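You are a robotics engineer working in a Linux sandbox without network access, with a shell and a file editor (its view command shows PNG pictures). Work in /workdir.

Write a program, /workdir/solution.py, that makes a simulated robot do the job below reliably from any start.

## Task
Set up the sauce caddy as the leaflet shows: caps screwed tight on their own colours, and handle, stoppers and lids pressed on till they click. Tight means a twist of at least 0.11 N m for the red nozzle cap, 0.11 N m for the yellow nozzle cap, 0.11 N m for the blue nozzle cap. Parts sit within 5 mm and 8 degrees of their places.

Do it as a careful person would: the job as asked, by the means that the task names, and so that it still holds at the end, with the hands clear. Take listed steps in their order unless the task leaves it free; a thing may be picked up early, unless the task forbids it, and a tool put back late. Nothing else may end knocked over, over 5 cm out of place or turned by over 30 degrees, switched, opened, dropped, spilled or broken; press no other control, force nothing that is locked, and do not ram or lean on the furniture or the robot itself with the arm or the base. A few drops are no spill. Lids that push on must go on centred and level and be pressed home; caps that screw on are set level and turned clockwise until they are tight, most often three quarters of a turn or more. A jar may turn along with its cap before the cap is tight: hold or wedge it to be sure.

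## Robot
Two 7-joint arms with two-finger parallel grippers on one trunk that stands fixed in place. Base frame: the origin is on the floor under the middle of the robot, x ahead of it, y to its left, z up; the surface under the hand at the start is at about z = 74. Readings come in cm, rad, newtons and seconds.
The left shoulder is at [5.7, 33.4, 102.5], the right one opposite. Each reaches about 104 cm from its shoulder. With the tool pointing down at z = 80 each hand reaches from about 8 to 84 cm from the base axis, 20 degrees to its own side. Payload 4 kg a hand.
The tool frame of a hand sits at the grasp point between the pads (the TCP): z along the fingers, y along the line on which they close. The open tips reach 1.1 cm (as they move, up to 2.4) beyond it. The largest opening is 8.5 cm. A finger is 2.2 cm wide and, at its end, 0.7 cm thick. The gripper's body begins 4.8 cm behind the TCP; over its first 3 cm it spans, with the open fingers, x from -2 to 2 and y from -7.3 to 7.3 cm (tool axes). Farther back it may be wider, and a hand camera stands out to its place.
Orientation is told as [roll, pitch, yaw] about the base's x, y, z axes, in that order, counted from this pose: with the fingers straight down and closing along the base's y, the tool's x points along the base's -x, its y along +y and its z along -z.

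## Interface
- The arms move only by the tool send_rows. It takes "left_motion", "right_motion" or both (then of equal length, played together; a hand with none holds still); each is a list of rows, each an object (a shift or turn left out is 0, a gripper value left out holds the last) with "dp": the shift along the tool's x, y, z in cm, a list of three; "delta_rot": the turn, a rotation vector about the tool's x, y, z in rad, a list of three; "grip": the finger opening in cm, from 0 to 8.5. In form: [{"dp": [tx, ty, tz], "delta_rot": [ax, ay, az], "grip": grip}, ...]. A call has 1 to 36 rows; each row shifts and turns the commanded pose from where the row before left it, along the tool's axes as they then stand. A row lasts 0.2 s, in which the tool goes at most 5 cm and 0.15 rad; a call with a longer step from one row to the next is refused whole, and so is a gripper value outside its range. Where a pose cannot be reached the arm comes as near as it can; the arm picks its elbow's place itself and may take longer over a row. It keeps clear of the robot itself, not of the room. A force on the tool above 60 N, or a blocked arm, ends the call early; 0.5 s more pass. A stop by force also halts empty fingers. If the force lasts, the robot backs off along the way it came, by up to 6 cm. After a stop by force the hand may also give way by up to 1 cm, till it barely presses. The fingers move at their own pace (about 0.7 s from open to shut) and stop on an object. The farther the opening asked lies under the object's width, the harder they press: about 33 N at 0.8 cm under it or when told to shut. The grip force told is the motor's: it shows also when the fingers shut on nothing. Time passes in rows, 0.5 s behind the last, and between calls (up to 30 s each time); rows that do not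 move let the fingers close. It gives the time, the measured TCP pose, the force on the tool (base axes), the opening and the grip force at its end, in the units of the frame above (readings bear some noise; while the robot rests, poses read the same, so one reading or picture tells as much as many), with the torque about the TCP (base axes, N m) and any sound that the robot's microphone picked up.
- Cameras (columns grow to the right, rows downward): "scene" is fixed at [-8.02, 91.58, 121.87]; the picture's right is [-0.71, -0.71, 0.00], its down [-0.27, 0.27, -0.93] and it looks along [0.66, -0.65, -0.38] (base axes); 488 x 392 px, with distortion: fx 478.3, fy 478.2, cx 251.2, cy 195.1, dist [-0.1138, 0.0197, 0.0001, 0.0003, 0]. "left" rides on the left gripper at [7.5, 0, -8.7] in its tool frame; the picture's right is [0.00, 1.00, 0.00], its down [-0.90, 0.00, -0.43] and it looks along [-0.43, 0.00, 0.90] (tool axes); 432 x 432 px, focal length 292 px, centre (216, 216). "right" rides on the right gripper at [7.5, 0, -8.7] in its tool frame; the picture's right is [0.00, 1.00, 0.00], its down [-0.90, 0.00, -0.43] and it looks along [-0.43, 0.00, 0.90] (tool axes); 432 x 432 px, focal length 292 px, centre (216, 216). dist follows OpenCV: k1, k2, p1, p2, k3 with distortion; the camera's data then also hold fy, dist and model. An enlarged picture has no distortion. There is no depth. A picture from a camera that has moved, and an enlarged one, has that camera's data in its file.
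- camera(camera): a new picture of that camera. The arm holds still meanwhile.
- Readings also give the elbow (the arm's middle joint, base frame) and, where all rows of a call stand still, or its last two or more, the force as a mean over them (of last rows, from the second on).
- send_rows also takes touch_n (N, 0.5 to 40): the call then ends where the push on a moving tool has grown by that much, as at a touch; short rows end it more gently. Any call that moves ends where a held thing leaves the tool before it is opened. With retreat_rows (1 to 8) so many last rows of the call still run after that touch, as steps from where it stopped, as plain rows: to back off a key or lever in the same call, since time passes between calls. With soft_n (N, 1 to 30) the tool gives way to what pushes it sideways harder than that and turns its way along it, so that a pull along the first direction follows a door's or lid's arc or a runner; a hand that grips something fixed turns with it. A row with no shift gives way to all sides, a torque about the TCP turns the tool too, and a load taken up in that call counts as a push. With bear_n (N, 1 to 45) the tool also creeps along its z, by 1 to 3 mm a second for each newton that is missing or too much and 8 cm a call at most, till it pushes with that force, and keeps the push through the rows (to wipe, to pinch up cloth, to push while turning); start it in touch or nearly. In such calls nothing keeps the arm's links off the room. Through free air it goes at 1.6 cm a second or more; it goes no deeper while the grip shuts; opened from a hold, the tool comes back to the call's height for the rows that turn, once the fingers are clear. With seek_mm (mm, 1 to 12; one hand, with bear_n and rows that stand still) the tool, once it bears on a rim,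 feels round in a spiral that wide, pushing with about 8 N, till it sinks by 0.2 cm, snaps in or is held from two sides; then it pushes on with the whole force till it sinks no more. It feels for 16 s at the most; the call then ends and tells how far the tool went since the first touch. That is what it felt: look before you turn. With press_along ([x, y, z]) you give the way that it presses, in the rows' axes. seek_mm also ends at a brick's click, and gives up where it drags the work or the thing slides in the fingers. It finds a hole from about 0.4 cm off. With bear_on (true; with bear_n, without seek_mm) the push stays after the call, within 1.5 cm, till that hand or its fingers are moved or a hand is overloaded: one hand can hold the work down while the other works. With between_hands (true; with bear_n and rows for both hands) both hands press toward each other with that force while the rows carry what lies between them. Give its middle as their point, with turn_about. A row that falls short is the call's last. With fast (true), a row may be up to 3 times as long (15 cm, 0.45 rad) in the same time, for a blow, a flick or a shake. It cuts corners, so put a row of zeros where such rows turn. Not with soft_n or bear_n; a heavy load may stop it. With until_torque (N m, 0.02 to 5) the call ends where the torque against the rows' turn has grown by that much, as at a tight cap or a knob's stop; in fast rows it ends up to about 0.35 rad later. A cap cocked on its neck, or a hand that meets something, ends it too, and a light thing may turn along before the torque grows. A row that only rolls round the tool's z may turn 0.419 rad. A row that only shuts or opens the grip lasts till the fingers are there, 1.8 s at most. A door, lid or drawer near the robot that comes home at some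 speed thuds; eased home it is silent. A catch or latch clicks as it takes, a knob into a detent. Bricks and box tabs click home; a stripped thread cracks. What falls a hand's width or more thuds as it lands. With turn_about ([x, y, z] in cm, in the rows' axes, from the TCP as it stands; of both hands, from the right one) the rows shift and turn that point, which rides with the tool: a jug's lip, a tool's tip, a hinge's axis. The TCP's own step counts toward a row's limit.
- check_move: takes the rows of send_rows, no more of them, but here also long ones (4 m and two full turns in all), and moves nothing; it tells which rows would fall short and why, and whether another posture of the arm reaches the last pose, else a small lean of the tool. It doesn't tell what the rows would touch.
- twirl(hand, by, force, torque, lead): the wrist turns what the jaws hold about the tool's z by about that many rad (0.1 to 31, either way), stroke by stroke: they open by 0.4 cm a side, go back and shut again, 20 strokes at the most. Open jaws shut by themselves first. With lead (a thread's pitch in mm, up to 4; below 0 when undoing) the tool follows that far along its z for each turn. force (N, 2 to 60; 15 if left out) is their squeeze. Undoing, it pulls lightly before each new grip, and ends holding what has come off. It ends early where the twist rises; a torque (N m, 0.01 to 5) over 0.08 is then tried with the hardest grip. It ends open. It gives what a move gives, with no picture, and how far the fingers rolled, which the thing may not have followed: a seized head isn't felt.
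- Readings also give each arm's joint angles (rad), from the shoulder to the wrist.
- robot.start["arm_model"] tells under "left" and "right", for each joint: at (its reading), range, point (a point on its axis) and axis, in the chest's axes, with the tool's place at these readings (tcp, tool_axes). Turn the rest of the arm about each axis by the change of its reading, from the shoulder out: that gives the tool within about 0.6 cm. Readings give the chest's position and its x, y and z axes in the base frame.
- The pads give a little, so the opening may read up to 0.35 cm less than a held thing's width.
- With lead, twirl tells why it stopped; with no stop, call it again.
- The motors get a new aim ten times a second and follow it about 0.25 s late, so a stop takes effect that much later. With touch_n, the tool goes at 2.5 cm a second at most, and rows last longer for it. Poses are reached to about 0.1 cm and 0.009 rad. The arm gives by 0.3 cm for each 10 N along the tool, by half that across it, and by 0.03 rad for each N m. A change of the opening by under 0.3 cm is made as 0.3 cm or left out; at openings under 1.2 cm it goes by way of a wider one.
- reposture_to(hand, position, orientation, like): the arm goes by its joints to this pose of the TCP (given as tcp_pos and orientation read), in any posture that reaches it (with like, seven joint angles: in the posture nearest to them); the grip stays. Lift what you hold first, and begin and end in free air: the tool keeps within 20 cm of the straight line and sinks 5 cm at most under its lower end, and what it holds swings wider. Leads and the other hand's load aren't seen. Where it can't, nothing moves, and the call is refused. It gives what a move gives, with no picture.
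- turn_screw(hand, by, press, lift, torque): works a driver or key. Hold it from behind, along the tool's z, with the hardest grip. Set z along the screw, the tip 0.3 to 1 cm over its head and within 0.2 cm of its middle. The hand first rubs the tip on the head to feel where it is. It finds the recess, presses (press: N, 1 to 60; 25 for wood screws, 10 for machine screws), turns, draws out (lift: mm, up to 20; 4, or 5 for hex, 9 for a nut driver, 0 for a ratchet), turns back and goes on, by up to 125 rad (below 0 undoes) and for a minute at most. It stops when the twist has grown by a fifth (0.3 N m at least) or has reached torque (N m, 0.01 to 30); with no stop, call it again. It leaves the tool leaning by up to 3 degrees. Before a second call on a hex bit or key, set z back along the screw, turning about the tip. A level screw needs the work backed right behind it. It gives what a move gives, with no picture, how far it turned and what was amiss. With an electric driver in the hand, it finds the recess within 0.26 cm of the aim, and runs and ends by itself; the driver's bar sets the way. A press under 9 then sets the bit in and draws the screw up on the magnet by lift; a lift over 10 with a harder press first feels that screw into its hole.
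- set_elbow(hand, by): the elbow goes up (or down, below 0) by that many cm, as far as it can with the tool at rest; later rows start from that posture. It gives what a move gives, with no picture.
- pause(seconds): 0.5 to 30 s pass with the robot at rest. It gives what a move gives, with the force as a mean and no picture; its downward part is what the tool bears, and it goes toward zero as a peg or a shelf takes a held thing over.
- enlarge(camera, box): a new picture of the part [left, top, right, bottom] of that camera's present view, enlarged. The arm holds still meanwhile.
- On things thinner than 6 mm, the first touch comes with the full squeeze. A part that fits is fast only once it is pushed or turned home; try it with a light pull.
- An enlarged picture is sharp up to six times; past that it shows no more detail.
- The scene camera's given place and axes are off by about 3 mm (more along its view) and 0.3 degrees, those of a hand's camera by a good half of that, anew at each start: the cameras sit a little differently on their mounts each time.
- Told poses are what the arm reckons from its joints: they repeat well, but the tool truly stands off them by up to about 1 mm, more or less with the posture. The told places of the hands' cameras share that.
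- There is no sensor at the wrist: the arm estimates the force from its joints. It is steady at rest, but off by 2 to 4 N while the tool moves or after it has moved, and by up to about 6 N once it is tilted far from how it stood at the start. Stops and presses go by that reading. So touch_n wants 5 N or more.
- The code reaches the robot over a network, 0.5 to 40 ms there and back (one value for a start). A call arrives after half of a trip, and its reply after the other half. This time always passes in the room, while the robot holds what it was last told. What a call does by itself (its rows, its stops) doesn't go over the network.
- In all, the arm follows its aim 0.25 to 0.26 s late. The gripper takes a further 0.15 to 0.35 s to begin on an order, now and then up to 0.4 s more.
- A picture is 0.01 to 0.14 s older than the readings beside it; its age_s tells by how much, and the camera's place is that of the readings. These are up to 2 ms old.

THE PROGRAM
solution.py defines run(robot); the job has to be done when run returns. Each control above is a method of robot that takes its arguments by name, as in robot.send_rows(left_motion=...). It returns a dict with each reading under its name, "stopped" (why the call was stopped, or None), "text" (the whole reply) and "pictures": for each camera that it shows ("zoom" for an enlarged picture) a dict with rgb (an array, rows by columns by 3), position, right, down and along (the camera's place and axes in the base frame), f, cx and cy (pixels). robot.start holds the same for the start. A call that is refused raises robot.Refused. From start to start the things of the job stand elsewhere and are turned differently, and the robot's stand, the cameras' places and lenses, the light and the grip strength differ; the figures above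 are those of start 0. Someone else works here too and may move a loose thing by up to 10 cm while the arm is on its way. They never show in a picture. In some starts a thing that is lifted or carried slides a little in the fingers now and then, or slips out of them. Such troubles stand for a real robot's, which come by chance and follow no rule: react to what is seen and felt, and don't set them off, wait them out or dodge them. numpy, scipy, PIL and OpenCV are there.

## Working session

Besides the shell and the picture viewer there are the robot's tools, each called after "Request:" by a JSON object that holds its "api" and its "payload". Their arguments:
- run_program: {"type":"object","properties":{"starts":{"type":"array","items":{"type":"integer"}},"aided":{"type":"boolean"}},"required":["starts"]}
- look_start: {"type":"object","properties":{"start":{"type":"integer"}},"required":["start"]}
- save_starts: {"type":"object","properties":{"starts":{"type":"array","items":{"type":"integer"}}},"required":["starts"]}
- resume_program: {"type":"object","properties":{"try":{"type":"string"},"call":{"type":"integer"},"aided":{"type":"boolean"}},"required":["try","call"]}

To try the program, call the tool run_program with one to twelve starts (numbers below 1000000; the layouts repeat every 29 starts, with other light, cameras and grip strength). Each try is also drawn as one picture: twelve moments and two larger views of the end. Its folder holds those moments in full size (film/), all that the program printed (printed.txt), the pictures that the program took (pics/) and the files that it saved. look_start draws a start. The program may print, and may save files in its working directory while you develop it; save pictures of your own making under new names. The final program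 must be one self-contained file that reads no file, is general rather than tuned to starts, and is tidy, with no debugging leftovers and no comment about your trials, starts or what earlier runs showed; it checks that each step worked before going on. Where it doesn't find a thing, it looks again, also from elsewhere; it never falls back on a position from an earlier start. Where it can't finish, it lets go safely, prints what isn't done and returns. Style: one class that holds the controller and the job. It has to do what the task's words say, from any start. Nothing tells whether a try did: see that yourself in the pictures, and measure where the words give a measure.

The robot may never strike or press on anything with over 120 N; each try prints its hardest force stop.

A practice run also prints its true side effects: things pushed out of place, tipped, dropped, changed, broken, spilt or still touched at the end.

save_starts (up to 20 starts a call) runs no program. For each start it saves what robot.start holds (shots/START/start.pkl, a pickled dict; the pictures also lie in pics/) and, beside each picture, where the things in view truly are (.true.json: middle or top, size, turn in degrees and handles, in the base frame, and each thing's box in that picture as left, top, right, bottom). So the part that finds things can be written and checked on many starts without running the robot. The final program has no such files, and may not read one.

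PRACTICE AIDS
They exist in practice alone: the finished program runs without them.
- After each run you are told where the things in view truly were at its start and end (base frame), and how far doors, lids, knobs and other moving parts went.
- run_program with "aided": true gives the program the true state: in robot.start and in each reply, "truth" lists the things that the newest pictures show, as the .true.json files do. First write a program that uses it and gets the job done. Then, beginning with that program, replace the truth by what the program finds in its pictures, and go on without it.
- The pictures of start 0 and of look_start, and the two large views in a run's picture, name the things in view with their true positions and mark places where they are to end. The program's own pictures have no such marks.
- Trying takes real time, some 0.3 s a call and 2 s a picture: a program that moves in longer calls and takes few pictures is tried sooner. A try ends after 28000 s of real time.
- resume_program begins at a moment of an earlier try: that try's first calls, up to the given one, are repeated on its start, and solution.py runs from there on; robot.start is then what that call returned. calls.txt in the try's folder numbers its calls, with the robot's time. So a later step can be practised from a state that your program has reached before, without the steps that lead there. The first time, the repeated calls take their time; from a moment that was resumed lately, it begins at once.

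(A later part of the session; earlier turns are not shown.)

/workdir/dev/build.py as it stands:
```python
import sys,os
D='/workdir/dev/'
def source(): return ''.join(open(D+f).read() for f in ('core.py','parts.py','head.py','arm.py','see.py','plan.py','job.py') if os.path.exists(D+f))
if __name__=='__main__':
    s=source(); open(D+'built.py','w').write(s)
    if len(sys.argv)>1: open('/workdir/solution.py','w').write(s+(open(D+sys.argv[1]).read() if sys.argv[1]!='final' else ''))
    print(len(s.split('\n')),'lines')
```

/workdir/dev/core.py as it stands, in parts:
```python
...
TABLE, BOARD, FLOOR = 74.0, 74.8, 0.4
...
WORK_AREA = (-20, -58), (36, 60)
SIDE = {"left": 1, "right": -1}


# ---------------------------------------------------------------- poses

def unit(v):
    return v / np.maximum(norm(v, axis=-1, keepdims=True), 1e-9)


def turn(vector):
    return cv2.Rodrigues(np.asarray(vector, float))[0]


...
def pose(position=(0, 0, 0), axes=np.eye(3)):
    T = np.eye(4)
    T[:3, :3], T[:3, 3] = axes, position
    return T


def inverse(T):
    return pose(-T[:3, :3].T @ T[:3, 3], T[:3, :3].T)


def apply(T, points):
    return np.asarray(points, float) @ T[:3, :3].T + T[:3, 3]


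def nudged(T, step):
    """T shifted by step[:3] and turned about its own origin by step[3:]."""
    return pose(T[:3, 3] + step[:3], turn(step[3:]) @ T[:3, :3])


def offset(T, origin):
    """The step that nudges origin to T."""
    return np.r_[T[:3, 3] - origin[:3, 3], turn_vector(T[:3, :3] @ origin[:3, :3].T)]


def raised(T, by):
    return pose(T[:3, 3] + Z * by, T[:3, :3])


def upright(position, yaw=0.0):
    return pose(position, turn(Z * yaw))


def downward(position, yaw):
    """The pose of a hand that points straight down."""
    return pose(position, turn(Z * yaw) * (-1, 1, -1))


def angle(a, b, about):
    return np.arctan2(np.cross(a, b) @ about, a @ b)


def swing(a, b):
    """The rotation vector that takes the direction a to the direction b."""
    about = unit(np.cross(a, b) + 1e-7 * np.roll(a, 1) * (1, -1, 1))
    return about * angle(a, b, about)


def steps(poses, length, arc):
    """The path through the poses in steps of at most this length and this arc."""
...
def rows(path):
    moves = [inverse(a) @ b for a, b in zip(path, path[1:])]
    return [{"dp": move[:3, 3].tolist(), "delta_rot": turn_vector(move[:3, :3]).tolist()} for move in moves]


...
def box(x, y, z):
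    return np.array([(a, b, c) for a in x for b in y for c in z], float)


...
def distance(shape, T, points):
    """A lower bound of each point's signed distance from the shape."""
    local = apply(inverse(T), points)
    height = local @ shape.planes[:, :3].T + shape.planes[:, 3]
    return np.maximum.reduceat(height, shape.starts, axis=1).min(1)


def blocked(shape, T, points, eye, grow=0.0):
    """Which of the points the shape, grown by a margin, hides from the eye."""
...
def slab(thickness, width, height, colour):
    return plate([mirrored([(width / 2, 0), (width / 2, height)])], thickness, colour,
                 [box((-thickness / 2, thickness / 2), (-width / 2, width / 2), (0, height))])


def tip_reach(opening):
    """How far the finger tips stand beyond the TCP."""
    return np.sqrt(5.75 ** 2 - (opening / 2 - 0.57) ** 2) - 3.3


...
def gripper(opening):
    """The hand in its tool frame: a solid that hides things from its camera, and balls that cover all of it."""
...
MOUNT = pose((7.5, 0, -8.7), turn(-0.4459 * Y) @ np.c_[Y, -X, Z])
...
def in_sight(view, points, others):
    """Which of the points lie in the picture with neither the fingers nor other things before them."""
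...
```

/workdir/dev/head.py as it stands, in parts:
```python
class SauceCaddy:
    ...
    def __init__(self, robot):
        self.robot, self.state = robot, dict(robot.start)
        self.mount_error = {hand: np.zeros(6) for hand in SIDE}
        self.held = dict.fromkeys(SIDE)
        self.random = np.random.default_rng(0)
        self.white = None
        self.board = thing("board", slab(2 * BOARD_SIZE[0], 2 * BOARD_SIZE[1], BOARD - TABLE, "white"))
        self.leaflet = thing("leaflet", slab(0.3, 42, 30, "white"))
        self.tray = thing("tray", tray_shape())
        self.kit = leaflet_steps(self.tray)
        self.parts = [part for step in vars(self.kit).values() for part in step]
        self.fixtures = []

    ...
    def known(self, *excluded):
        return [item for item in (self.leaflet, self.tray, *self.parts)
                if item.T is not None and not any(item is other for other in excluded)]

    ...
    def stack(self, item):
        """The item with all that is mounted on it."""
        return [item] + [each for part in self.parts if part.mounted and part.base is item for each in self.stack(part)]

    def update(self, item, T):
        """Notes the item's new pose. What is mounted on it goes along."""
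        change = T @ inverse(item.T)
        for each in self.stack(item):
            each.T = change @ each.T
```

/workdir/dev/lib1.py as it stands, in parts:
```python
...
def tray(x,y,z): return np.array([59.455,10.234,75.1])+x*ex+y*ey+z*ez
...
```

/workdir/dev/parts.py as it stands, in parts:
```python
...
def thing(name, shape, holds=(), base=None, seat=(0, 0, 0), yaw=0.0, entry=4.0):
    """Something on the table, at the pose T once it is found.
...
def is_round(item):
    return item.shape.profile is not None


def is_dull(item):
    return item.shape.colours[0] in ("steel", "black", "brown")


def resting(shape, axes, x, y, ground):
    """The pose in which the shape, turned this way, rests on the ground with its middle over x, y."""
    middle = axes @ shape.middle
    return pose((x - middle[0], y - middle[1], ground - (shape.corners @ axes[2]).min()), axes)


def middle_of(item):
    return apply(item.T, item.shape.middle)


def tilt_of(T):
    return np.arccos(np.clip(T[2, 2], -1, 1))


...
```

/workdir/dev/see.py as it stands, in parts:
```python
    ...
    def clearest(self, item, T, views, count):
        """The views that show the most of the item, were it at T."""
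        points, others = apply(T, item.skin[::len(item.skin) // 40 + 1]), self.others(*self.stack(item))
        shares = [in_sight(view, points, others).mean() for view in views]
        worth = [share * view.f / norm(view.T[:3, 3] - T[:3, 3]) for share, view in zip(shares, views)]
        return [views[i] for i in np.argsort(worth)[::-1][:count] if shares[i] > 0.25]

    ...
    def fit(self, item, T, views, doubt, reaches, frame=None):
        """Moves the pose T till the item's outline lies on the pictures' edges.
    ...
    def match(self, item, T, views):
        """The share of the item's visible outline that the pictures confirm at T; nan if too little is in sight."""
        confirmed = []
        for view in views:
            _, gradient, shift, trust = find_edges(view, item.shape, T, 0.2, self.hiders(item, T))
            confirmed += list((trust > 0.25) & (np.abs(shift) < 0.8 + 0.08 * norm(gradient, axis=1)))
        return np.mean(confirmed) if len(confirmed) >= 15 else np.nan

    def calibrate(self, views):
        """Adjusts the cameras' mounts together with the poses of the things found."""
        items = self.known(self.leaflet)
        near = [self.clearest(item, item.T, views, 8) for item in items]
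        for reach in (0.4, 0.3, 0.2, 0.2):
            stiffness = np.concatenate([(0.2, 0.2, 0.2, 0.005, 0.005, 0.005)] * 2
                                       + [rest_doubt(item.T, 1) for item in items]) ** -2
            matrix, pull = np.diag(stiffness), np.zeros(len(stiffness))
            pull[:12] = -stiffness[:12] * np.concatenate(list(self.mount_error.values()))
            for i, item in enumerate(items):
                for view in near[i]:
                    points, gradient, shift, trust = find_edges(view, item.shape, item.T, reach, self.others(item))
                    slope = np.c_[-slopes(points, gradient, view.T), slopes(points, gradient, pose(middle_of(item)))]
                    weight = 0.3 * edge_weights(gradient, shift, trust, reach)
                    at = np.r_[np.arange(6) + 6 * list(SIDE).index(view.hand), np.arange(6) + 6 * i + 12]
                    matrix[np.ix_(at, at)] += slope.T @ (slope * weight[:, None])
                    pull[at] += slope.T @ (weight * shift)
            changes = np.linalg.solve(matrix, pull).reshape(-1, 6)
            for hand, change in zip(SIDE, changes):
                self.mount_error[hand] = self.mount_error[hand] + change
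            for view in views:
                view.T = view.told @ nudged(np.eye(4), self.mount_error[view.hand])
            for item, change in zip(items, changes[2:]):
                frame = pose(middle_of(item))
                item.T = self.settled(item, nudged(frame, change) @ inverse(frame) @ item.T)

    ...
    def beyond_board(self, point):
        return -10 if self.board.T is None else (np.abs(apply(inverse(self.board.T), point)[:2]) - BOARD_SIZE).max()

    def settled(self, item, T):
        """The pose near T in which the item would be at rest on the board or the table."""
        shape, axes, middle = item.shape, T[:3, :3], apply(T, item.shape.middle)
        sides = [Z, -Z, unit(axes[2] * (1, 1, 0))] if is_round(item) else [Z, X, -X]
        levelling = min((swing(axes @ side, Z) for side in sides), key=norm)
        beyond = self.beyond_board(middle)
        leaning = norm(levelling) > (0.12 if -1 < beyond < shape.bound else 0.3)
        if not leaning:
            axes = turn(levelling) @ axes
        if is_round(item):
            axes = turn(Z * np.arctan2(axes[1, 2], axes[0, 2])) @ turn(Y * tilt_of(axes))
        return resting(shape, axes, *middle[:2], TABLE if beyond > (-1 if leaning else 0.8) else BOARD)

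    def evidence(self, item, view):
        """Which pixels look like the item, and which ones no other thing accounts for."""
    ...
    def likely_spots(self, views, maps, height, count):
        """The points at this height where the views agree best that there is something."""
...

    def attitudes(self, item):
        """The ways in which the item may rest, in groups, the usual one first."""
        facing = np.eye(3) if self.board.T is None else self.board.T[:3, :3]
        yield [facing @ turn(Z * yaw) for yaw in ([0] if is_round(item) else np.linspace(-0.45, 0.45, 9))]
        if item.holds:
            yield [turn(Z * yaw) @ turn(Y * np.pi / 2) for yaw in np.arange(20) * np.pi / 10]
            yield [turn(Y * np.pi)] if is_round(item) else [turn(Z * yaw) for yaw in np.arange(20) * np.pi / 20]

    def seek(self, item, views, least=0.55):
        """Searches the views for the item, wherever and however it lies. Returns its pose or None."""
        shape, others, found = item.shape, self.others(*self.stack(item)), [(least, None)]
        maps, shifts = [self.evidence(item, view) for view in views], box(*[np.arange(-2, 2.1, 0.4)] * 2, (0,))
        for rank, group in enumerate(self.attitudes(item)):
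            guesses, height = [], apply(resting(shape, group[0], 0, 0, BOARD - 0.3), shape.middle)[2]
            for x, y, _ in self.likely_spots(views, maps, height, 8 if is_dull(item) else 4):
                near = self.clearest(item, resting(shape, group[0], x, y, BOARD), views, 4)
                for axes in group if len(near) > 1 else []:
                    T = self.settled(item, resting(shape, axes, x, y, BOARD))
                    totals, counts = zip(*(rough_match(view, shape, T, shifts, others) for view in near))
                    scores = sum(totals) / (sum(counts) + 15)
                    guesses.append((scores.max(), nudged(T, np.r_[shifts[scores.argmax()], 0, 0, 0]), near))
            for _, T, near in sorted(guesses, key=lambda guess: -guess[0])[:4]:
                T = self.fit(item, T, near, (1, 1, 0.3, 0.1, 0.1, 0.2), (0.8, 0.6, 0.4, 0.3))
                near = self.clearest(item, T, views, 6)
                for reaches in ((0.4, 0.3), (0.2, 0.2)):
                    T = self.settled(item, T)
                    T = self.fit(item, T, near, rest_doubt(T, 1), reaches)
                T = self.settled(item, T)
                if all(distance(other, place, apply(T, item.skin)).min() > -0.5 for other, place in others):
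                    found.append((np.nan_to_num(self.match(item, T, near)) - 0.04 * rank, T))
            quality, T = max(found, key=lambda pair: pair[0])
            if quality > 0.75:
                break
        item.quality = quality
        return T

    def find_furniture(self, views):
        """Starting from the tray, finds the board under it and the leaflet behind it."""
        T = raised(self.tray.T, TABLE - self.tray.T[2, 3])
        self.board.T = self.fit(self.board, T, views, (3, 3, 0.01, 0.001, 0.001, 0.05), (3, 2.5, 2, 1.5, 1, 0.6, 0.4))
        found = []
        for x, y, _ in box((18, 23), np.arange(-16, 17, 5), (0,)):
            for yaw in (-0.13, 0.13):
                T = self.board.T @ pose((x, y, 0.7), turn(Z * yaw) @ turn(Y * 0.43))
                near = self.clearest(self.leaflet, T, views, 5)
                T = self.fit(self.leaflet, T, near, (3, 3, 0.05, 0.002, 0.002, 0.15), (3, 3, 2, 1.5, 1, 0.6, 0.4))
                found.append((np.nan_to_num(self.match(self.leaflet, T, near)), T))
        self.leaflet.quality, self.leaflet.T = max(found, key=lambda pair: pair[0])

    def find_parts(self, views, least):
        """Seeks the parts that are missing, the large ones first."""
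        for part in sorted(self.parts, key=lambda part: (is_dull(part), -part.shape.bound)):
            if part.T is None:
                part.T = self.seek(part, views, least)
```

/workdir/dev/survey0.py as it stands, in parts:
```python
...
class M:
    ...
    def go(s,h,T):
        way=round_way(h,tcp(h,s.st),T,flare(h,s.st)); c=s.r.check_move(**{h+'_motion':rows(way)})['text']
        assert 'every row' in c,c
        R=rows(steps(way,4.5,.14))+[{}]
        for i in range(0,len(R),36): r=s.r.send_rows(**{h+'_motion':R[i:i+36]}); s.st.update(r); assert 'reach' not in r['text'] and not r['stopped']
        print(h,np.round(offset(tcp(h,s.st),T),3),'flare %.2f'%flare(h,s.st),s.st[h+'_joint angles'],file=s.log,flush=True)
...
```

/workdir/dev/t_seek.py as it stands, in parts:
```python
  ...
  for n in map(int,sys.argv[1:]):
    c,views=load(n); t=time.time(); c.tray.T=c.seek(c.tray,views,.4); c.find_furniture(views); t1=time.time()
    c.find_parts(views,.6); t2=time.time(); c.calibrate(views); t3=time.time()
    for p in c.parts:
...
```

View /tmp/s7.png

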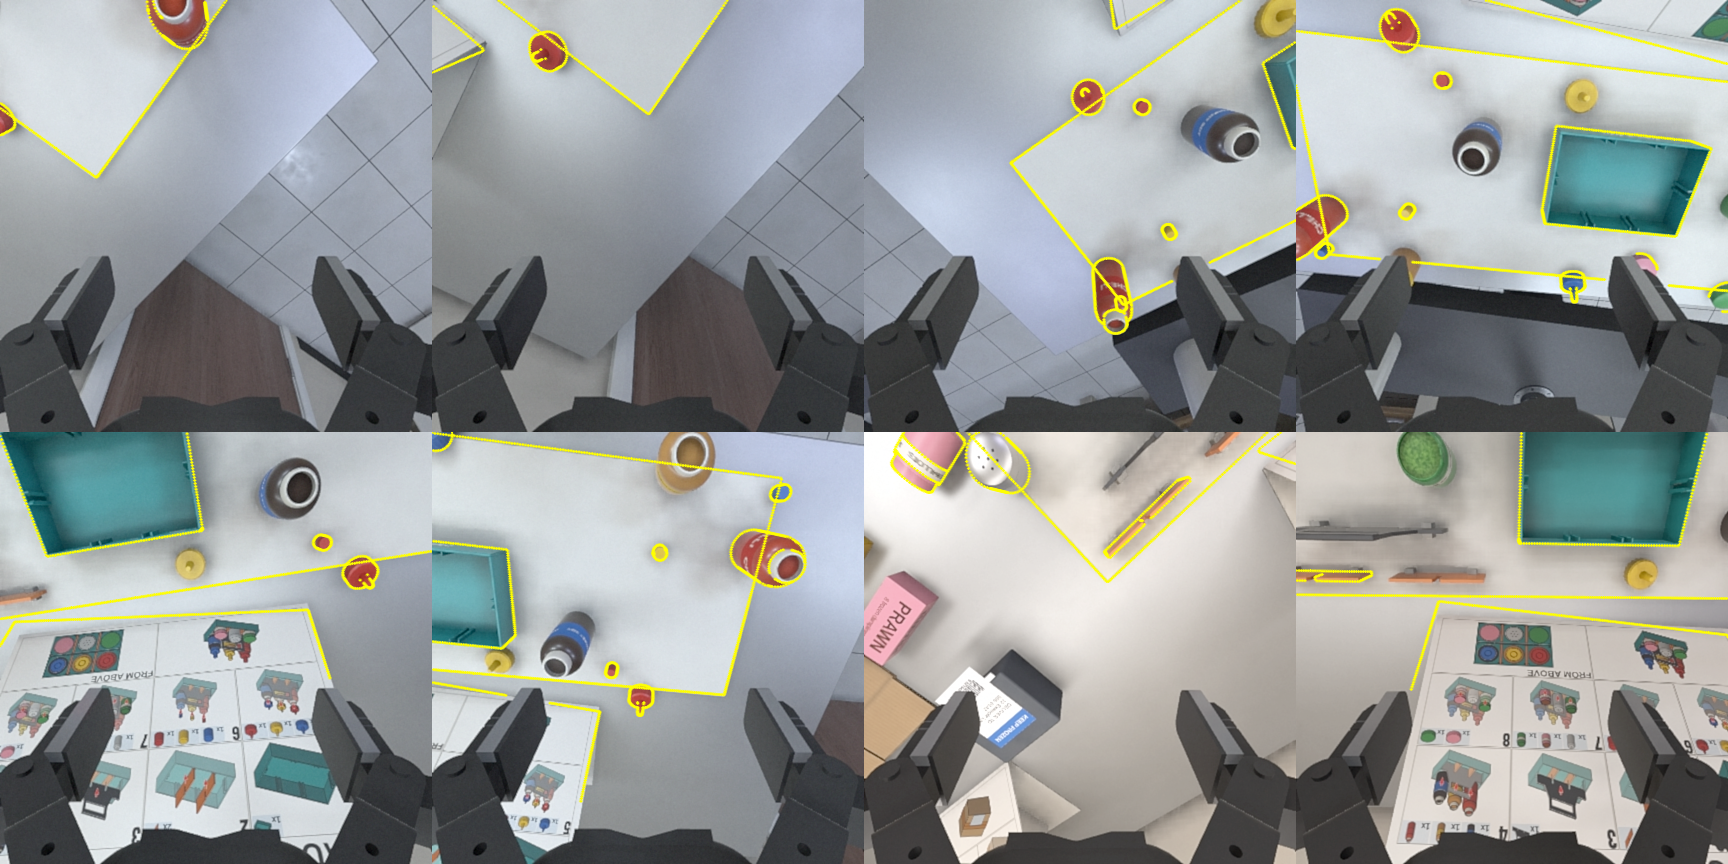

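View /tmp/s3.png

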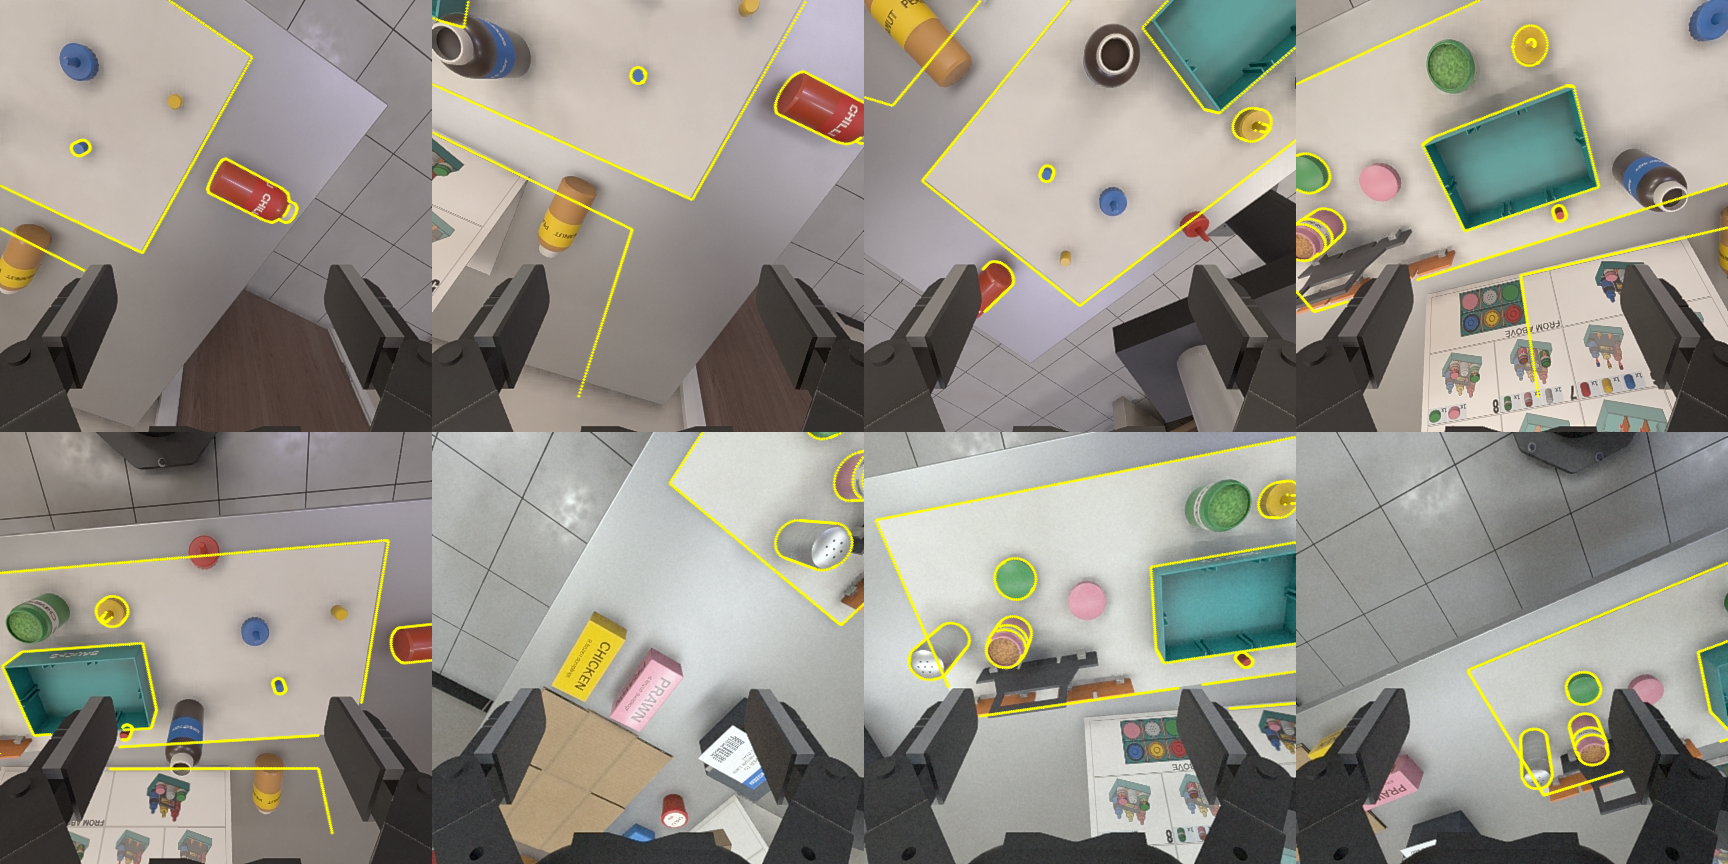

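```bash
cd /workdir/dev
sed -i "s/'parts.py','head.py'/'parts.py','kin.py','head.py'/" build.py
cat > kin.py <<'E'


# ---------------------------------------------------------------- the arms

def shoulder(hand):
    return np.array([6, 33 * SIDE[hand], 102.5])


def wrist_of(T):
    return T[:3, 3] - WRIST * T[:3, 2]


def backed(T, by):
    return T @ pose(-Z * by)


def posture(hand, T, flare=0.3):
    """The joint angles for the tool's pose with the elbow up and a little out; None if it is out of reach."""
    side, tool, span = SIDE[hand], T[:3, 2], wrist_of(T) - shoulder(hand)
    length = norm(span)
    if not 28 < length < REACH + 0.01:
        return None
    ahead = span / length
    left = unit(np.cross(Z, ahead))
    rise = np.arccos((UPPER_ARM ** 2 + length ** 2 - FOREARM ** 2) / (2 * UPPER_ARM * length))
    upper = ahead * np.cos(rise) + (np.cross(ahead, left) * np.cos(flare) + side * left * np.sin(flare)) * np.sin(rise)
    fore = unit(span - UPPER_ARM * upper)
    first, second, third = unit(np.cross([Z, upper, fore], [upper, fore, tool]))
    return np.array([-side * np.arctan2(upper[1], upper[0]), angle(Z, upper, first), side * angle(first, second, upper),
                     angle(upper, fore, second), side * angle(second, third, fore), angle(fore, tool, third),
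                     side * angle(third, -T[:3, 1], tool)])


def strain(hand, T):
    """A cost that grows as the pose comes near the arm's limits."""
    joints, wrist = posture(hand, T), wrist_of(T)
    if joints is None:
        return np.inf
    length = norm(wrist - shoulder(hand))
    near = np.array([(length - 70) / 3, (38 - length) / 7, (abs(joints[4]) - 2.1) / 0.6, (joints[5] - 1.65) / 0.3,
                     (0.7 - joints[5]) / 0.4, (abs(joints[6]) - 2.0) / 0.65, (36 - np.hypot(*wrist[:2])) / 10,
                     (-SIDE[hand] * wrist[1] - 10) / 20])
    return np.inf if near.max() > 1 else (np.maximum(near, 0) ** 2).sum()


def within_reach(hand, T):
    """The pose, leant about the TCP as far as the arm's length calls for."""
    out = T[:3, 3] - shoulder(hand)
    widest = np.arccos(np.clip((out @ out + WRIST ** 2 - REACH ** 2) / (2 * WRIST * norm(out)), -1, 1))
    lean = swing(T[:3, 2], unit(out))
    return nudged(T, np.r_[0, 0, 0, unit(lean) * max(norm(lean) - widest, 0)])


def twisting(a, b, twist):
    """The way from a to b that tips the tool directly and rolls it about its own axis by the twist."""
    tip = swing(a[:3, 2], b[:3, 2])
    return [pose(a[:3, 3] + (b[:3, 3] - a[:3, 3]) * t, turn(tip * t) @ a[:3, :3] @ turn(Z * twist * t))
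            for t in np.linspace(0, 1, int(2 * (abs(twist) + norm(tip))) + 2)]


def twists(a, b):
    """The short and the long way of rolling the tool from a to b."""
    twist = angle(turn(swing(a[:3, 2], b[:3, 2])) @ a[:3, 0], b[:3, 0], b[:3, 2])
    return twist, twist - np.copysign(2 * np.pi, twist)


def grasp(part, hold, tilt):
    """The tool's pose in the part's frame. A positive tilt lifts the camera."""
    width, low, bite = hold
    past = min(bite * abs(np.sin(tilt)), width / 2 - 0.2 - 1.1 * np.cos(tilt)) * (tilt != 0) * is_round(part)
    tips = pose((-np.sign(tilt) * past, 0, low + 1.1 * abs(np.sin(tilt))), turn(Y * tilt) * (-1, 1, -1))
    return upright((0, 0, 0), 0 if is_round(part) else np.pi / 2) @ backed(tips, tip_reach(width))


def spins(part):
    """The turns about its own z that leave the part the same."""
    count = 36 if is_round(part) else 2
    return [upright((0, 0, 0), i * 2 * np.pi / count) for i in range(count)]


def spun_like(part, T, model):
    """The one of the part's equal poses at T that is turned most like the model."""
    local = inverse(T) @ model
    yaw = np.arctan2(local[1, 0] - local[0, 1], local[0, 0] + local[1, 1])
    return T @ upright((0, 0, 0), yaw if is_round(part) else np.round(yaw / np.pi) * np.pi)


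def squeezed(part, T):
    """The part's pose in the tool's frame once the pads have centred it and lie flat on it."""
    axes = T[:3, :3]
    if is_round(part):
        change = turn(swing(axes[:, 2], unit(axes[:, 2] * (1, 0, 1))))
    else:
        change = turn(swing(axes[:, 0], Y * np.sign(axes[1, 0])))
    pivot = T[:3, 3] - axes[:, 2] * (axes[:, 2] @ T[:3, 3])
    return pose(pivot * (1, 0, 1) + change @ (T[:3, 3] - pivot), change @ axes)
E
python3 - <<'E'
s=open('/workdir/dev/core.py').read()
s=s.replace('''SIDE = {"left": 1, "right": -1}
''','''SIDE = {"left": 1, "right": -1}
UPPER_ARM, FOREARM, WRIST, REACH = 42.08, 31.43, 31.0, 72.8
CRUISE, STANDOFF = 92.5, 8.0
''')
open('/workdir/dev/core.py','w').write(s)
E
cat > arm.py <<'E'

    # ------------------------------------------------------------ moving

    def tcp(self, hand):
        axes = Rotation.from_euler("xyz", self.state[f"{hand}_orientation"]).as_matrix() * (-1, 1, -1)
        return pose(self.state[f"{hand}_tcp_pos"], axes)

    def call(self, control, **arguments):
        """Runs one of the robot's controls and keeps track of the readings and of what the hands hold."""
        reply = getattr(self.robot, control)(**arguments)
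        self.state.update(reply)
        self.snaps += "snap" in reply["text"]
        for hand, load in self.held.items():
            if load:
                self.update(load.part, self.tcp(hand) @ load.local)
                if self.opening(hand) < load.width * 0.5 or f"({hand} hand): the held thing left" in reply["text"]:
                    self.held[hand] = None
                    raise RuntimeError(f"the {load.part.name} slipped out of the hand")
        return reply

    def send(self, hand, moves, **options):
        """Plays the rows and returns the reason if they were stopped."""
        for first in range(0, len(moves), 36):
            reply = self.call("send_rows", **{f"{hand}_motion": moves[first:first + 36]}, **options)
            if "out of reach" in reply["text"]:
                raise RuntimeError(f"the {hand} arm fell short of a pose")
            if reply["stopped"]:
                return reply["stopped"]
        return None

    def reachable(self, hand, path):
        kept = path[:-1][::len(path) // 30 + 1] + path[-1:]
        return "every row is in reach" in self.robot.check_move(**{f"{hand}_motion": rows(kept)})["text"]

    def glide(self, hand, *poses, pace=4.0, **options):
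        """Moves straight through the poses, at this pace in cm a row. Returns the reason if it was stopped."""
        path = [self.tcp(hand)] + [within_reach(hand, T) for T in steps([self.tcp(hand), *poses], pace, 0.035 * pace)[1:]]
        path = steps(path, 4.9, 0.148)
        if not self.reachable(hand, path):
            raise RuntimeError(f"a pose is out of the {hand} arm's reach")
        return self.send(hand, rows(path) + [{}], **options)

    def align(self, hand, T):
        """Corrects the last bit of the way to a pose close by."""
        for _ in range(3):
            error = offset(T, self.tcp(hand))
            if norm(error[:3]) < 0.08 and norm(error[3:]) < 0.012:
                break
            if self.send(hand, rows(steps([self.tcp(hand), T], 1, 0.05)) + [{}]):
                raise RuntimeError(f"the {hand} hand met something")

    def grip(self, hand, opening):
        self.send(hand, [{"grip": float(np.clip(opening, 0, 8.5))}])

    def body(self, hand, opening, part=None, local=None):
        """Balls in the tool's frame that cover the hand and the part, if any, that it holds in the local pose."""
        balls = [gripper(round(min(opening, 8.5), 1)).balls]
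        for each in self.stack(part) if part else []:
            balls.append(np.pad(apply(local @ inverse(part.T) @ each.T, each.skin), ((0, 0), (0, 1))))
        return np.vstack(balls)

    def gaps(self, balls, T, *excluded):
        """The room between the balls and the table, the board and each other thing near them."""
        points, radii = apply(T, balls[:, :3]), balls[:, 3]
        found = [(points[:, 2] - radii).min() - TABLE, 3.0]
        for i, (shape, place) in enumerate([(self.board.shape, self.board.T), *self.fixtures, *self.others(*excluded)]):
            if place is not None:
                corners = apply(place, shape.corners)
                near = ((points > corners.min(0) - 3) & (points < corners.max(0) + 3)).all(1)
                if near.any():
                    found.append((distance(shape, place, points[near]) - radii[near]).min())
                    found[1] = found.pop() if i == 0 else found[1]
        return np.array(found)

    def room(self, hand):
        """A function that tells the least room round the hand and its load at a pose."""
        load = self.held[hand]
        balls = self.body(hand, self.opening(hand), *((load.part, load.local) if load else ()))
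        carried = self.stack(load.part) if load else []
        return balls, lambda T: self.gaps(balls, T, *carried).min()

    def routes(self, hand, goal):
        """The ways to the goal that keep clear of things: straight if it is near, else up, across and down."""
        start, (balls, room) = self.tcp(hand), self.room(hand)
        first, last = (min(room(T), 1.2) - 0.15 for T in (start, goal))

        def clear(poses, needed):
            return all(room(within_reach(hand, T)) > needed for T in steps(poses, 1.5, 0.1))

        def above(T, extra):
            lowest = (apply(T, balls[:, :3])[:, 2] - balls[:, 3]).min()
            return within_reach(hand, raised(T, max(CRUISE + extra - lowest, 0)))

        step = offset(goal, start)
        if norm(step[:2]) < 8 and norm(step[3:]) < 0.8 and clear([start, goal], min(first, last)):
            yield [start, goal]
        joints = posture(hand, goal)
        roll = 0 if joints is None else SIDE[hand] * (joints[6] - self.state[f"{hand}_joint angles"][6])
        for way in (0, 1):
            for extra, detour in ((0, 0), (5, 0), (0, 14), (11, 0), (8, 24)):
                a, b = above(start, extra), above(goal, extra)
                across = twisting(a, b, sorted(twists(a, b), key=lambda twist: abs(twist - roll))[way])
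                across = steps(across, 5, 0.3)
                for t, T in zip(np.linspace(0, np.pi, len(across)), across):
                    T[:2, 3] += unit((HUB * (1, SIDE[hand], 1) - T[:3, 3])[:2]) * detour * np.sin(t)
                if clear(across, 1.0) and clear([start, a], first) and clear([b, goal], last):
                    yield [start, *across, goal]

    def travel(self, hand, goal, opening=None):
        """Brings the hand to the goal through free air, with the other arm out of the way."""
        if opening is not None and abs(opening - self.opening(hand)) > 0.3:
            self.grip(hand, opening)
        if not self.follow(hand, goal):
            self.reposture(hand, goal)
            if not self.follow(hand, goal):
                raise RuntimeError(f"the {hand} hand finds no way to its goal")

    def follow(self, hand, goal):
        """Takes the first route that the arm can follow. Tells whether there was one."""
        for route in self.routes(hand, goal):
            path = steps([route[0]] + [within_reach(hand, T) for T in steps(route, 4.5, 0.135)[1:]], 4.9, 0.148)
            if self.reachable(hand, path):
                self.parked[hand] = False
                if self.send(hand, rows(path) + [{}]):
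                    raise RuntimeError(f"the {hand} hand met something on its way")
                return True
        return False

    def reposture(self, hand, like):
        """Goes to free air and there takes up a posture that suits the given pose."""
        hub = HUB * (1, SIDE[hand], 1)
        if not self.follow(hand, pose(hub, self.tcp(hand)[:3, :3])):
            self.follow(hand, within_reach(hand, raised(self.tcp(hand), hub[2] - self.tcp(hand)[2, 3])))
        self.assume(hand, pose(hub, like[:3, :3]))

    def assume(self, hand, T):
        joints = posture(hand, T)
        self.call("reposture_to", hand=hand, position=T[:3, 3].tolist(), **{} if joints is None else {"like": joints.tolist()},
                  orientation=Rotation.from_matrix(T[:3, :3] * (-1, 1, -1)).as_euler("xyz").tolist())

    def park(self, hand):
        if not self.parked[hand]:
            rest = downward((30, 54 * SIDE[hand], 108), 1.6 * SIDE[hand])
            self.travel(hand, rest)
            if np.abs(posture(hand, rest) - self.state[f"{hand}_joint angles"]).max() > 0.4:
                self.assume(hand, rest)
            self.parked[hand] = True

    def use(self, hand):
        """Gets the other arm out of the way."""
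        self.park(OTHER[hand])
E
cat > plan.py <<'E'

    # ------------------------------------------------------------ planning

    def hidden_share(self, tool, opening, points, others):
        """The share of the points that the hand's camera would not see from this pose."""
        view = Record(T=tool @ MOUNT, f=292, centre=216, size=432, tool=tool, gripper=gripper(round(min(opening, 8.5), 1)))
        return 1 - in_sight(view, points, others).mean()

    def crowding(self, balls, T, *excluded):
        gaps = self.gaps(balls, T, *excluded)
        return np.inf if gaps.min() < 0.1 else 3 * (np.maximum(1 - gaps[2:], 0) ** 2).sum()

    def cheapest(self, options, extra, limit):
        """The best of the options (cost, tool) once its extra cost is added, if it stays under the limit."""
        best = limit, None
        for cost, tool in sorted(options, key=lambda option: option[0]):
            if cost < best[0]:
                best = min(best, (cost + extra(tool), tool), key=lambda option: option[0])
        return best if best[1] is not None else (np.inf, None)

    def pose_cost(self, hand, tool, rise):
        """What the pose costs in strain and tilt, where the hand must be able to rise from it."""
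        cost = strain(hand, tool)
        if cost < np.inf:
            cost = max(cost, strain(hand, raised(tool, rise)))
        return cost + 2 * np.arccos(np.clip(-tool[2, 2], -1, 1)) ** 2 + self.whim * self.random.random()

    def spare(self, part):
        """How much wider than the part the fingers open round it."""
        return 0.8 if part.mounted or distance(self.tray.shape, self.tray.T, [middle_of(part)])[0] < 2 else 1.7

    def best_pick(self, hand, part, T, hold, tilt, limit=np.inf):
        """The cost and the tool's pose for taking the part at T."""
        opening, carried = hold[0] + self.spare(part), self.stack(part)
        balls, points = self.body(hand, opening), apply(T, part.skin[::len(part.skin) // 40 + 1])
        options = []
        for spin in spins(part):
            tool = T @ spin @ grasp(part, hold, tilt)
            leant = tool if is_round(part) else nudged(tool, np.r_[0, 0, 0, offset(within_reach(hand, raised(tool, 2.5)), tool)[3:]])
            askew = norm(offset(leant, tool)[3:])
            if askew < 0.25 and tool[2, 2] < 0.05:
                options.append((self.pose_cost(hand, leant, 1) + 60 * askew ** 2, leant))

        def extra(tool):
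            cost = self.crowding(balls, tool, *carried)
            if cost < np.inf:
                ready = self.standoff(hand, tool)
                cost += self.crowding(balls, ready, *carried)
                cost += 2 * self.hidden_share(ready, opening, points, self.others(*carried)) ** 2
            return cost

        return self.cheapest(options, extra, limit)

    def standoff(self, hand, tool):
        return within_reach(hand, backed(tool, STANDOFF))

    def best_place(self, hand, part, goal, local, width, limit=np.inf):
        """The cost and the tool's pose for putting the part, held in the local pose, at the goal."""
        carried, seated = self.stack(part), goal[2, 3] > BOARD + 0.2
        balls, loaded = self.body(hand, width + 0.8), self.body(hand, width, part, local)
        rise = part.entry + 0.7 if seated else 1
        tools = [goal @ spin @ inverse(local) for spin in spins(part)]
        options = [(self.pose_cost(hand, tool, rise), tool) for tool in tools]
        watched = [(part, local)] + [(part.base, None)] * int(seated)

        def extra(tool):
            cost = self.crowding(balls, tool, *carried)
            if cost < np.inf:
                hover, ready = raised(tool, rise), self.ready_above(hand, tool, loaded, rise, carried)
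                cost += np.inf if ready is None else 4 * norm(offset(ready, tool)[3:]) ** 2
                cost += self.crowding(balls, self.standoff(hand, tool), *carried)
                for item, place in watched:
                    points = apply(item.T if place is None else hover @ place, top_of(item))
                    others = self.others(item, *carried) + [(part.shape, hover @ local)] * (place is None)
                    cost += 2 * self.hidden_share(hover, width, points, others) ** 2
            return cost

        return self.cheapest(options, extra, limit)

    def ready_above(self, hand, tool, balls, rise, carried):
        """The lowest pose over the tool's pose at which the hand and its load have good room all round."""
        for height in np.arange(rise + 1.3, 20, 1.5):
            ready = within_reach(hand, raised(tool, height))
            room = self.gaps(balls, ready, *carried).min()
            if not 0 < room < 1:
                return ready if room > 0 else None
        return None

    def best_move(self, part, source, goal, limit=25.0):
        """The cheapest way of taking the part from the source to the goal in one grasp, or None."""
        best = None
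        for tilt in TILTS:
            for rank, hold in enumerate(part.holds):
                for hand in SIDE:
                    local, cost = inverse(grasp(part, hold, tilt)), 0.3 * rank + 0.1 * self.parked[hand]
                    if 2 * tilt ** 2 + 2 * max(tilt_of(source) - abs(tilt), 0) ** 2 + cost < limit:
                        taking, pick = self.best_pick(hand, part, source, hold, tilt, limit - cost - 2 * tilt ** 2)
                        if pick is not None:
                            putting, place = self.best_place(hand, part, goal, local, hold[0], limit - cost - taking)
                            if place is not None:
                                limit = cost + taking + putting
                                best = Record(hand=hand, width=hold[0], pick=pick, goal=goal, cost=limit)
        return best

    def free_spots(self, part):
        """Upright poses on the board with room round them, the handiest first."""
        spots = apply(self.board.T, box(np.arange(-12, 6, 2), np.arange(-36, 37, 3), (BOARD - TABLE,)))
        others = self.fixtures + self.others(*self.stack(part))
        room = np.min([distance(shape, T, spots + Z * z) for shape, T in others for z in (0.5, 6)], axis=0)
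        worth = np.minimum(room, 9) - 0.15 * np.abs(spots[:, 1] - self.tray.T[1, 3] / 2) - 0.1 * np.abs(spots[:, 0] - 52)
        chosen = []
        for i in np.argsort(-worth):
            if room[i] > part.shape.corners[:, :2].max() + 2 and all(norm(spots[i] - other) > 7 for other in chosen):
                chosen.append(spots[i])
        return [pose(spot, self.board.T[:3, :3]) for spot in chosen]

    def next_move(self, part):
        """The move that seats the part, or one that stands it where it can be seated from."""
        seat = part.base.T @ part.seat
        best = self.best_move(part, part.T, seat)
        if (best is None or best.cost > 6) and is_round(part):
            limit = best.cost - 2 if best else 30
            for spot in self.free_spots(part)[:8]:
                onward = self.best_move(part, spot, seat, limit)
                first = onward and self.best_move(part, part.T, spot, limit - onward.cost)
                if first:
                    best, limit = first, first.cost + onward.cost - 1
        if best is None:
            raise RuntimeError(f"no grasp takes the {part.name} to its place")
        best.seats = best.goal is seat
        return best
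E
python3 - <<'E'
s=open('/workdir/dev/core.py').read()
s=s.replace('''CRUISE, STANDOFF = 92.5, 8.0
''','''CRUISE, STANDOFF, HUB = 92.5, 8.0, np.array([42, 22, 111.0])
TILTS = 0, 0.17, -0.17, 0.35, -0.35, 0.55, -0.55, 0.8, -0.8, 1.05, -1.05, 1.3, 1.57
''').replace('''SIDE = {"left": 1, "right": -1}
''','''SIDE, OTHER = {"left": 1, "right": -1}, {"left": "right", "right": "left"}
''')
open('/workdir/dev/core.py','w').write(s)
s=open('/workdir/dev/parts.py').read()
s=s.replace('''def tilt_of(''','''def top_of(item):
    """A few points on the item's upper end."""
    points = item.skin[item.skin[:, 2] > item.skin[:, 2].max() - 2.5]
    return points[::len(points) // 40 + 1]


def tilt_of(''')
open('/workdir/dev/parts.py','w').write(s)
s=open('/workdir/dev/head.py').read()
s=s.replace('''        self.held = dict.fromkeys(SIDE)
        self.random = np.random.default_rng(0)
''','''        self.held, self.parked = dict.fromkeys(SIDE), dict.fromkeys(SIDE, False)
        self.random, self.whim, self.snaps = np.random.default_rng(0), 0.0, 0
''')
open('/workdir/dev/head.py','w').write(s)
s=open('/workdir/dev/see.py').read()
s=s.replace('''        leaning = norm(levelling) > (0.12 if -1 < beyond < shape.bound else 0.3)
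''','''        leaning = norm(levelling) > (0.12 if -1 < beyond < shape.bound and axes[2, 2] > 0.8 else 0.3)
''').replace("(-1 if leaning else 0.8)","(-1 if leaning else 0.4)")
s=s.replace('''    def attitudes(self, item):''','''    def edge_lean(self, item, spot):
        """How the item would stand, were it at this spot and half on the board's edge; nothing if it is not near."""
        if not is_round(item) or not -1 < self.beyond_board(spot) < item.shape.bound:
            return []
        outward = unit(np.array([self.beyond_board(spot + way) - self.beyond_board(spot - way) for way in (X, Y, Z)]))
        return [turn(0.29 * np.cross(Z, outward))]

    def attitudes(self, item):''')
s=s.replace('''            for x, y, _ in self.likely_spots(views, maps, height, 8 if is_dull(item) else 4):
                near = self.clearest(item, resting(shape, group[0], x, y, BOARD), views, 4)
                for axes in group if len(near) > 1 else []:
                    T = self.settled(item, resting(shape, axes, x, y, BOARD))
''','''            for spot in self.likely_spots(views, maps, height, 8 if is_dull(item) else 4):
                near = self.clearest(item, resting(shape, group[0], *spot[:2], BOARD), views, 4)
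                for axes in group + self.edge_lean(item, spot) * (rank == 0) if len(near) > 1 else []:
                    T = self.settled(item, resting(shape, axes, *spot[:2], BOARD))
''')
a=s.index("    def find_furniture"); b=s.index("    def find_parts")
s=s[:a]+'''    def find_board(self, views):
        T = raised(self.tray.T, TABLE - self.tray.T[2, 3])
        self.board.T = self.fit(self.board, T, views, (3, 3, 0.01, 0.001, 0.001, 0.05), (3, 2.5, 2, 1.5, 1, 0.6, 0.4))

    def find_leaflet(self, views):
        """Finds the leaflet behind the board: a white sheet that holds all the drawings of the tray."""
        drawings, found = [], []
        for view in views:
            like, free = self.evidence(thing("drawing", slab(1, 1, 1, "teal")), view)
            at = np.argwhere(like > 0.5)[::20, ::-1]
            rays = np.c_[(at - view.centre) / view.f, np.ones(len(at))] @ view.T[:3, :3].T
            drawings.append((view.T[:3, 3] + 80 * rays, view.T[:3, 3]))
        for x, y, _ in box((18, 23), np.arange(-16, 17, 4), (0,)):
            for yaw in (-0.13, 0.13):
                T = self.board.T @ pose((x, y, 0.7), turn(Z * yaw) @ turn(Y * 0.43))
                near = self.clearest(self.leaflet, T, views, 5)
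                T = self.fit(self.leaflet, T, near, (3, 3, 0.05, 0.002, 0.002, 0.15), (3, 3, 2, 1.5, 1, 0.6, 0.4))
                covered = np.concatenate([blocked(self.leaflet.shape, T, *drawing) for drawing in drawings])
                found.append((np.nan_to_num(self.match(self.leaflet, T, near)) + 4 * covered.sum() / (len(covered) + 1), T))
        self.leaflet.quality, self.leaflet.T = max(found, key=lambda pair: pair[0])

'''+s[b:]
s=s.replace('''        items = self.known(self.leaflet)
''','''        items = self.known(self.leaflet)
''')
open('/workdir/dev/see.py','w').write(s)
s=open('/workdir/dev/t_seek.py').read()
s=s.replace("c.find_furniture(views); t1","c.calibrate(views); c.find_board(views); c.find_leaflet(views); t1").replace("c.find_parts(views,.6)","c.find_parts(views,.55)")
open('/workdir/dev/t_seek.py','w').write(s)
E
cd /workdir; python3 dev/build.py; export OMP_NUM_THREADS=1 OPENBLAS_NUM_THREADS=1; (python3 dev/t_seek.py 1 7 14 > /tmp/o1 2>&1 &  python3 dev/t_seek.py 18 15 3 > /tmp/o2 2>&1; wait); cat /tmp/o1 /tmp/o2
```

```text
1117 lines
1 tray 0.84 board [0.   0.14 0.01] leaflet 4.95 [12.7 32.5 74.6]
left divider q0.86 0.08,-0.04,0.00 t0/0 | right divider q0.83 0.05,-0.06,0.00 t0/0 | handle q0.79 0.11,-0.07,0.00 t0/0 | peanut bottle q0.77 0.07,0.06,0.05 t0/0 | chilli bottle q0.85 -0.02,0.01,0.05 t0/0 | soy bottle q0.71 0.06,0.00,0.05 t0/0 | yellow cap q0.86 0.04,-0.00,0.00 t0/0 | red cap q0.79 0.02,-0.02,0.00 t0/0 | blue cap q0.90 0.00,0.05,-0.02 t18/19 | yellow stopper q0.79 -0.05,-0.22,0.46 t26/90 | red stopper q1.00 0.06,-0.04,0.00 t0/0 | blue stopper q0.82 -0.07,-0.11,0.48 t32/90 | shaker q0.92 0.04,0.01,0.08 t90/91 | green jar q0.73 0.02,0.00,0.00 t0/0 | pink jar q0.61 -0.02,-0.02,0.00 t0/0 | green lid q1.00 0.01,-0.06,0.00 t0/0 | pink lid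 q0.94 -
t [ 2. 16.  1.  0.] [-0.04  0.02 -0.23  0.    0.22 -0.04] [ 0.12 -0.1   0.39 -0.01 -0.03  0.09]
7 tray 0.54 board [ 0.12 -0.03 -0.  ] leaflet 4.35 [11.6 29.4 74.6]
left divider q0.83 0.02,-0.06,0.00 t0/0 | right divider q0.78 -0.03,-0.09,0.00 t0/0 | handle q0.40 NONE | peanut bottle q0.40 NONE | chilli bottle q0.89 0.08,-0.00,0.05 t0/0 | soy bottle q0.60 0.01,-0.01,0.05 t0/0 | yellow cap q0.78 0.08,-0.04,0.00 t0/0 | red cap q0.89 0.07,0.02,-0.04 t17/18 | blue cap q0.98 0.08,-0.02,-0.03 t23/24 | yellow stopper q1.00 0.06,-0.01,0.00 t0/0 | red stopper q1.00 0.07,-0.02,0.00 t0/0 | blue stopper q1.00 0.10,-0.07,0.00 t0/0 | shaker q0.92 -0.02,0.01,0.00 t0/0 | green jar q0.69 0.01,-0.06,0.00 t0/0 | pink jar q0.87 -0.06,0.00,0.04 t90/89 | green lid q0.99 0.01,-0.01,0.08 t16/15 | pink lid q0.94 -
t [ 2. 16.  1.  5.] [ 0.1   0.04 -0.43 -0.18 -0.08  0.07] [ 0.07 -0.   -0.31  0.09  0.01  0.44]
14 tray 0.73 board [ 0.09  0.11 -0.  ] leaflet 4.93 [15.2 30.  74.4]
left divider q0.85 -0.27,-0.00,0.00 t0/0 | right divider q0.93 -0.04,0.14,0.00 t0/0 | handle q0.83 -0.07,0.07,0.00 t0/0 | peanut bottle q0.75 -0.05,0.02,0.05 t0/0 | chilli bottle q0.85 0.01,0.06,0.05 t0/0 | soy bottle q0.83 -0.08,0.07,0.05 t0/0 | yellow cap q0.83 -0.02,0.00,0.00 t0/0 | red cap q0.84 -0.08,0.02,0.00 t0/0 | blue cap q0.97 0.00,0.10,0.05 t22/21 | yellow stopper q1.00 -0.02,0.06,0.00 t0/0 | red stopper q0.98 -0.07,0.09,0.00 t0/0 | blue stopper q0.99 -0.05,0.11,0.00 t0/0 | shaker q0.92 -0.16,0.13,0.00 t0/0 | green jar q0.77 -0.12,0.07,0.00 t0/0 | pink jar q0.66 -0.08,0.06,0.00 t0/0 | green lid q1.00 -0.12,0.06,0.00 t0/0 | pink lid q0.91 -
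t [ 1. 11.  1.  0.] [ 0.19 -0.05 -0.23 -0.05  0.16 -0.04] [-0.02 -0.06 -0.02 -0.08 -0.14  0.11]
18 tray 0.54 board [ 0.14 -0.09 -0.  ] leaflet 4.66 [11.8 13.8 74.5]
left divider q0.79 -0.02,-0.01,0.00 t0/0 | right divider q0.82 0.02,-0.11,0.00 t0/0 | handle q0.75 0.01,-0.03,0.00 t0/0 | peanut bottle q0.80 0.03,0.02,0.05 t0/0 | chilli bottle q0.82 0.03,-0.08,0.05 t0/0 | soy bottle q0.65 -0.01,-0.06,0.05 t0/0 | yellow cap q0.87 -0.01,-0.01,0.00 t0/0 | red cap q0.88 0.02,-0.05,0.00 t0/0 | blue cap q0.85 -0.05,-0.04,0.00 t0/0 | yellow stopper q1.00 -0.05,-0.07,0.00 t0/0 | red stopper q0.99 -0.03,0.01,0.00 t0/0 | blue stopper q0.99 0.04,-0.03,0.00 t0/0 | shaker q0.92 -0.04,0.29,-0.02 t90/90 | green jar q0.69 -0.05,-0.07,0.00 t0/0 | pink jar q0.60 0.00,-0.06,0.00 t0/0 | green lid q1.00 0.02,-0.09,0.00 t0/0 | pink lid q0.99 -
t [ 2. 15.  1.  0.] [ 0.07 -0.2  -0.46  0.07  0.18 -0.01] [-0.03  0.21 -0.25  0.06  0.1   0.08]
15 tray 0.66 board [-0.03 -0.17  0.  ] leaflet 4.91 [13.8 15.  74.5]
left divider q0.84 -0.01,-0.11,0.00 t0/0 | right divider q0.83 -0.09,-0.09,0.00 t0/0 | handle q0.74 -0.04,-0.11,0.00 t0/0 | peanut bottle q0.77 0.12,-0.06,0.18 t90/91 | chilli bottle q0.81 0.06,0.01,0.05 t0/0 | soy bottle q0.67 -0.02,-0.11,0.05 t0/0 | yellow cap q0.70 0.08,-0.04,0.00 t0/0 | red cap q0.86 0.16,0.03,0.00 t0/0 | blue cap q0.85 -0.09,-0.01,0.08 t24/22 | yellow stopper q1.00 0.03,0.01,0.00 t0/0 | red stopper q1.00 -0.02,-0.10,0.00 t0/0 | blue stopper q0.99 0.12,-0.00,0.00 t0/0 | shaker q0.98 -0.08,-0.06,0.00 t0/0 | green jar q0.67 -0.01,-0.09,0.00 t0/0 | pink jar q0.59 -0.06,-0.16,0.00 t0/0 | green lid q0.93 -0.04,-0.02,0.03 t15/14 | pink lid q0.89 -
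t [ 1. 19.  1.  2.] [-0.04 -0.02  0.11 -0.01 -0.15  0.04] [ 0.14 -0.12  0.21 -0.05  0.06  0.08]
3 tray 0.61 board [ 0.23  0.19 -0.  ] leaflet 4.73 [14.4 26.2 74.5]
left divider q0.83 -0.05,0.03,0.00 t0/0 | right divider q0.41 0.45,-1.86,0.00 t0/0 | handle q0.81 0.01,0.04,0.00 t0/0 | peanut bottle q0.84 0.12,0.02,0.08 t90/91 | chilli bottle q0.98 0.07,0.03,0.08 t90/91 | soy bottle q0.75 0.04,0.04,0.05 t0/0 | yellow cap q0.85 0.01,0.01,0.00 t0/0 | red cap q0.94 0.02,0.05,-0.05 t22/23 | blue cap q0.84 0.02,0.10,0.00 t0/0 | yellow stopper q1.00 -0.00,0.02,0.00 t0/0 | red stopper q0.97 -0.00,0.09,0.00 t0/0 | blue stopper q1.00 0.04,-0.00,0.00 t0/0 | shaker q0.95 -0.03,0.02,0.00 t0/0 | green jar q0.69 -0.02,0.10,0.00 t0/0 | pink jar q0.69 -0.00,0.13,0.00 t0/0 | green lid q1.00 -0.01,0.04,0.00 t0/0 | pink lid q0.92 -
t [ 2. 15.  1.  3.] [-0.21 -0.14  0.22  0.15 -0.14 -0.01] [ 0.1  -0.03 -0.1  -0.11  0.13 -0.09]
```

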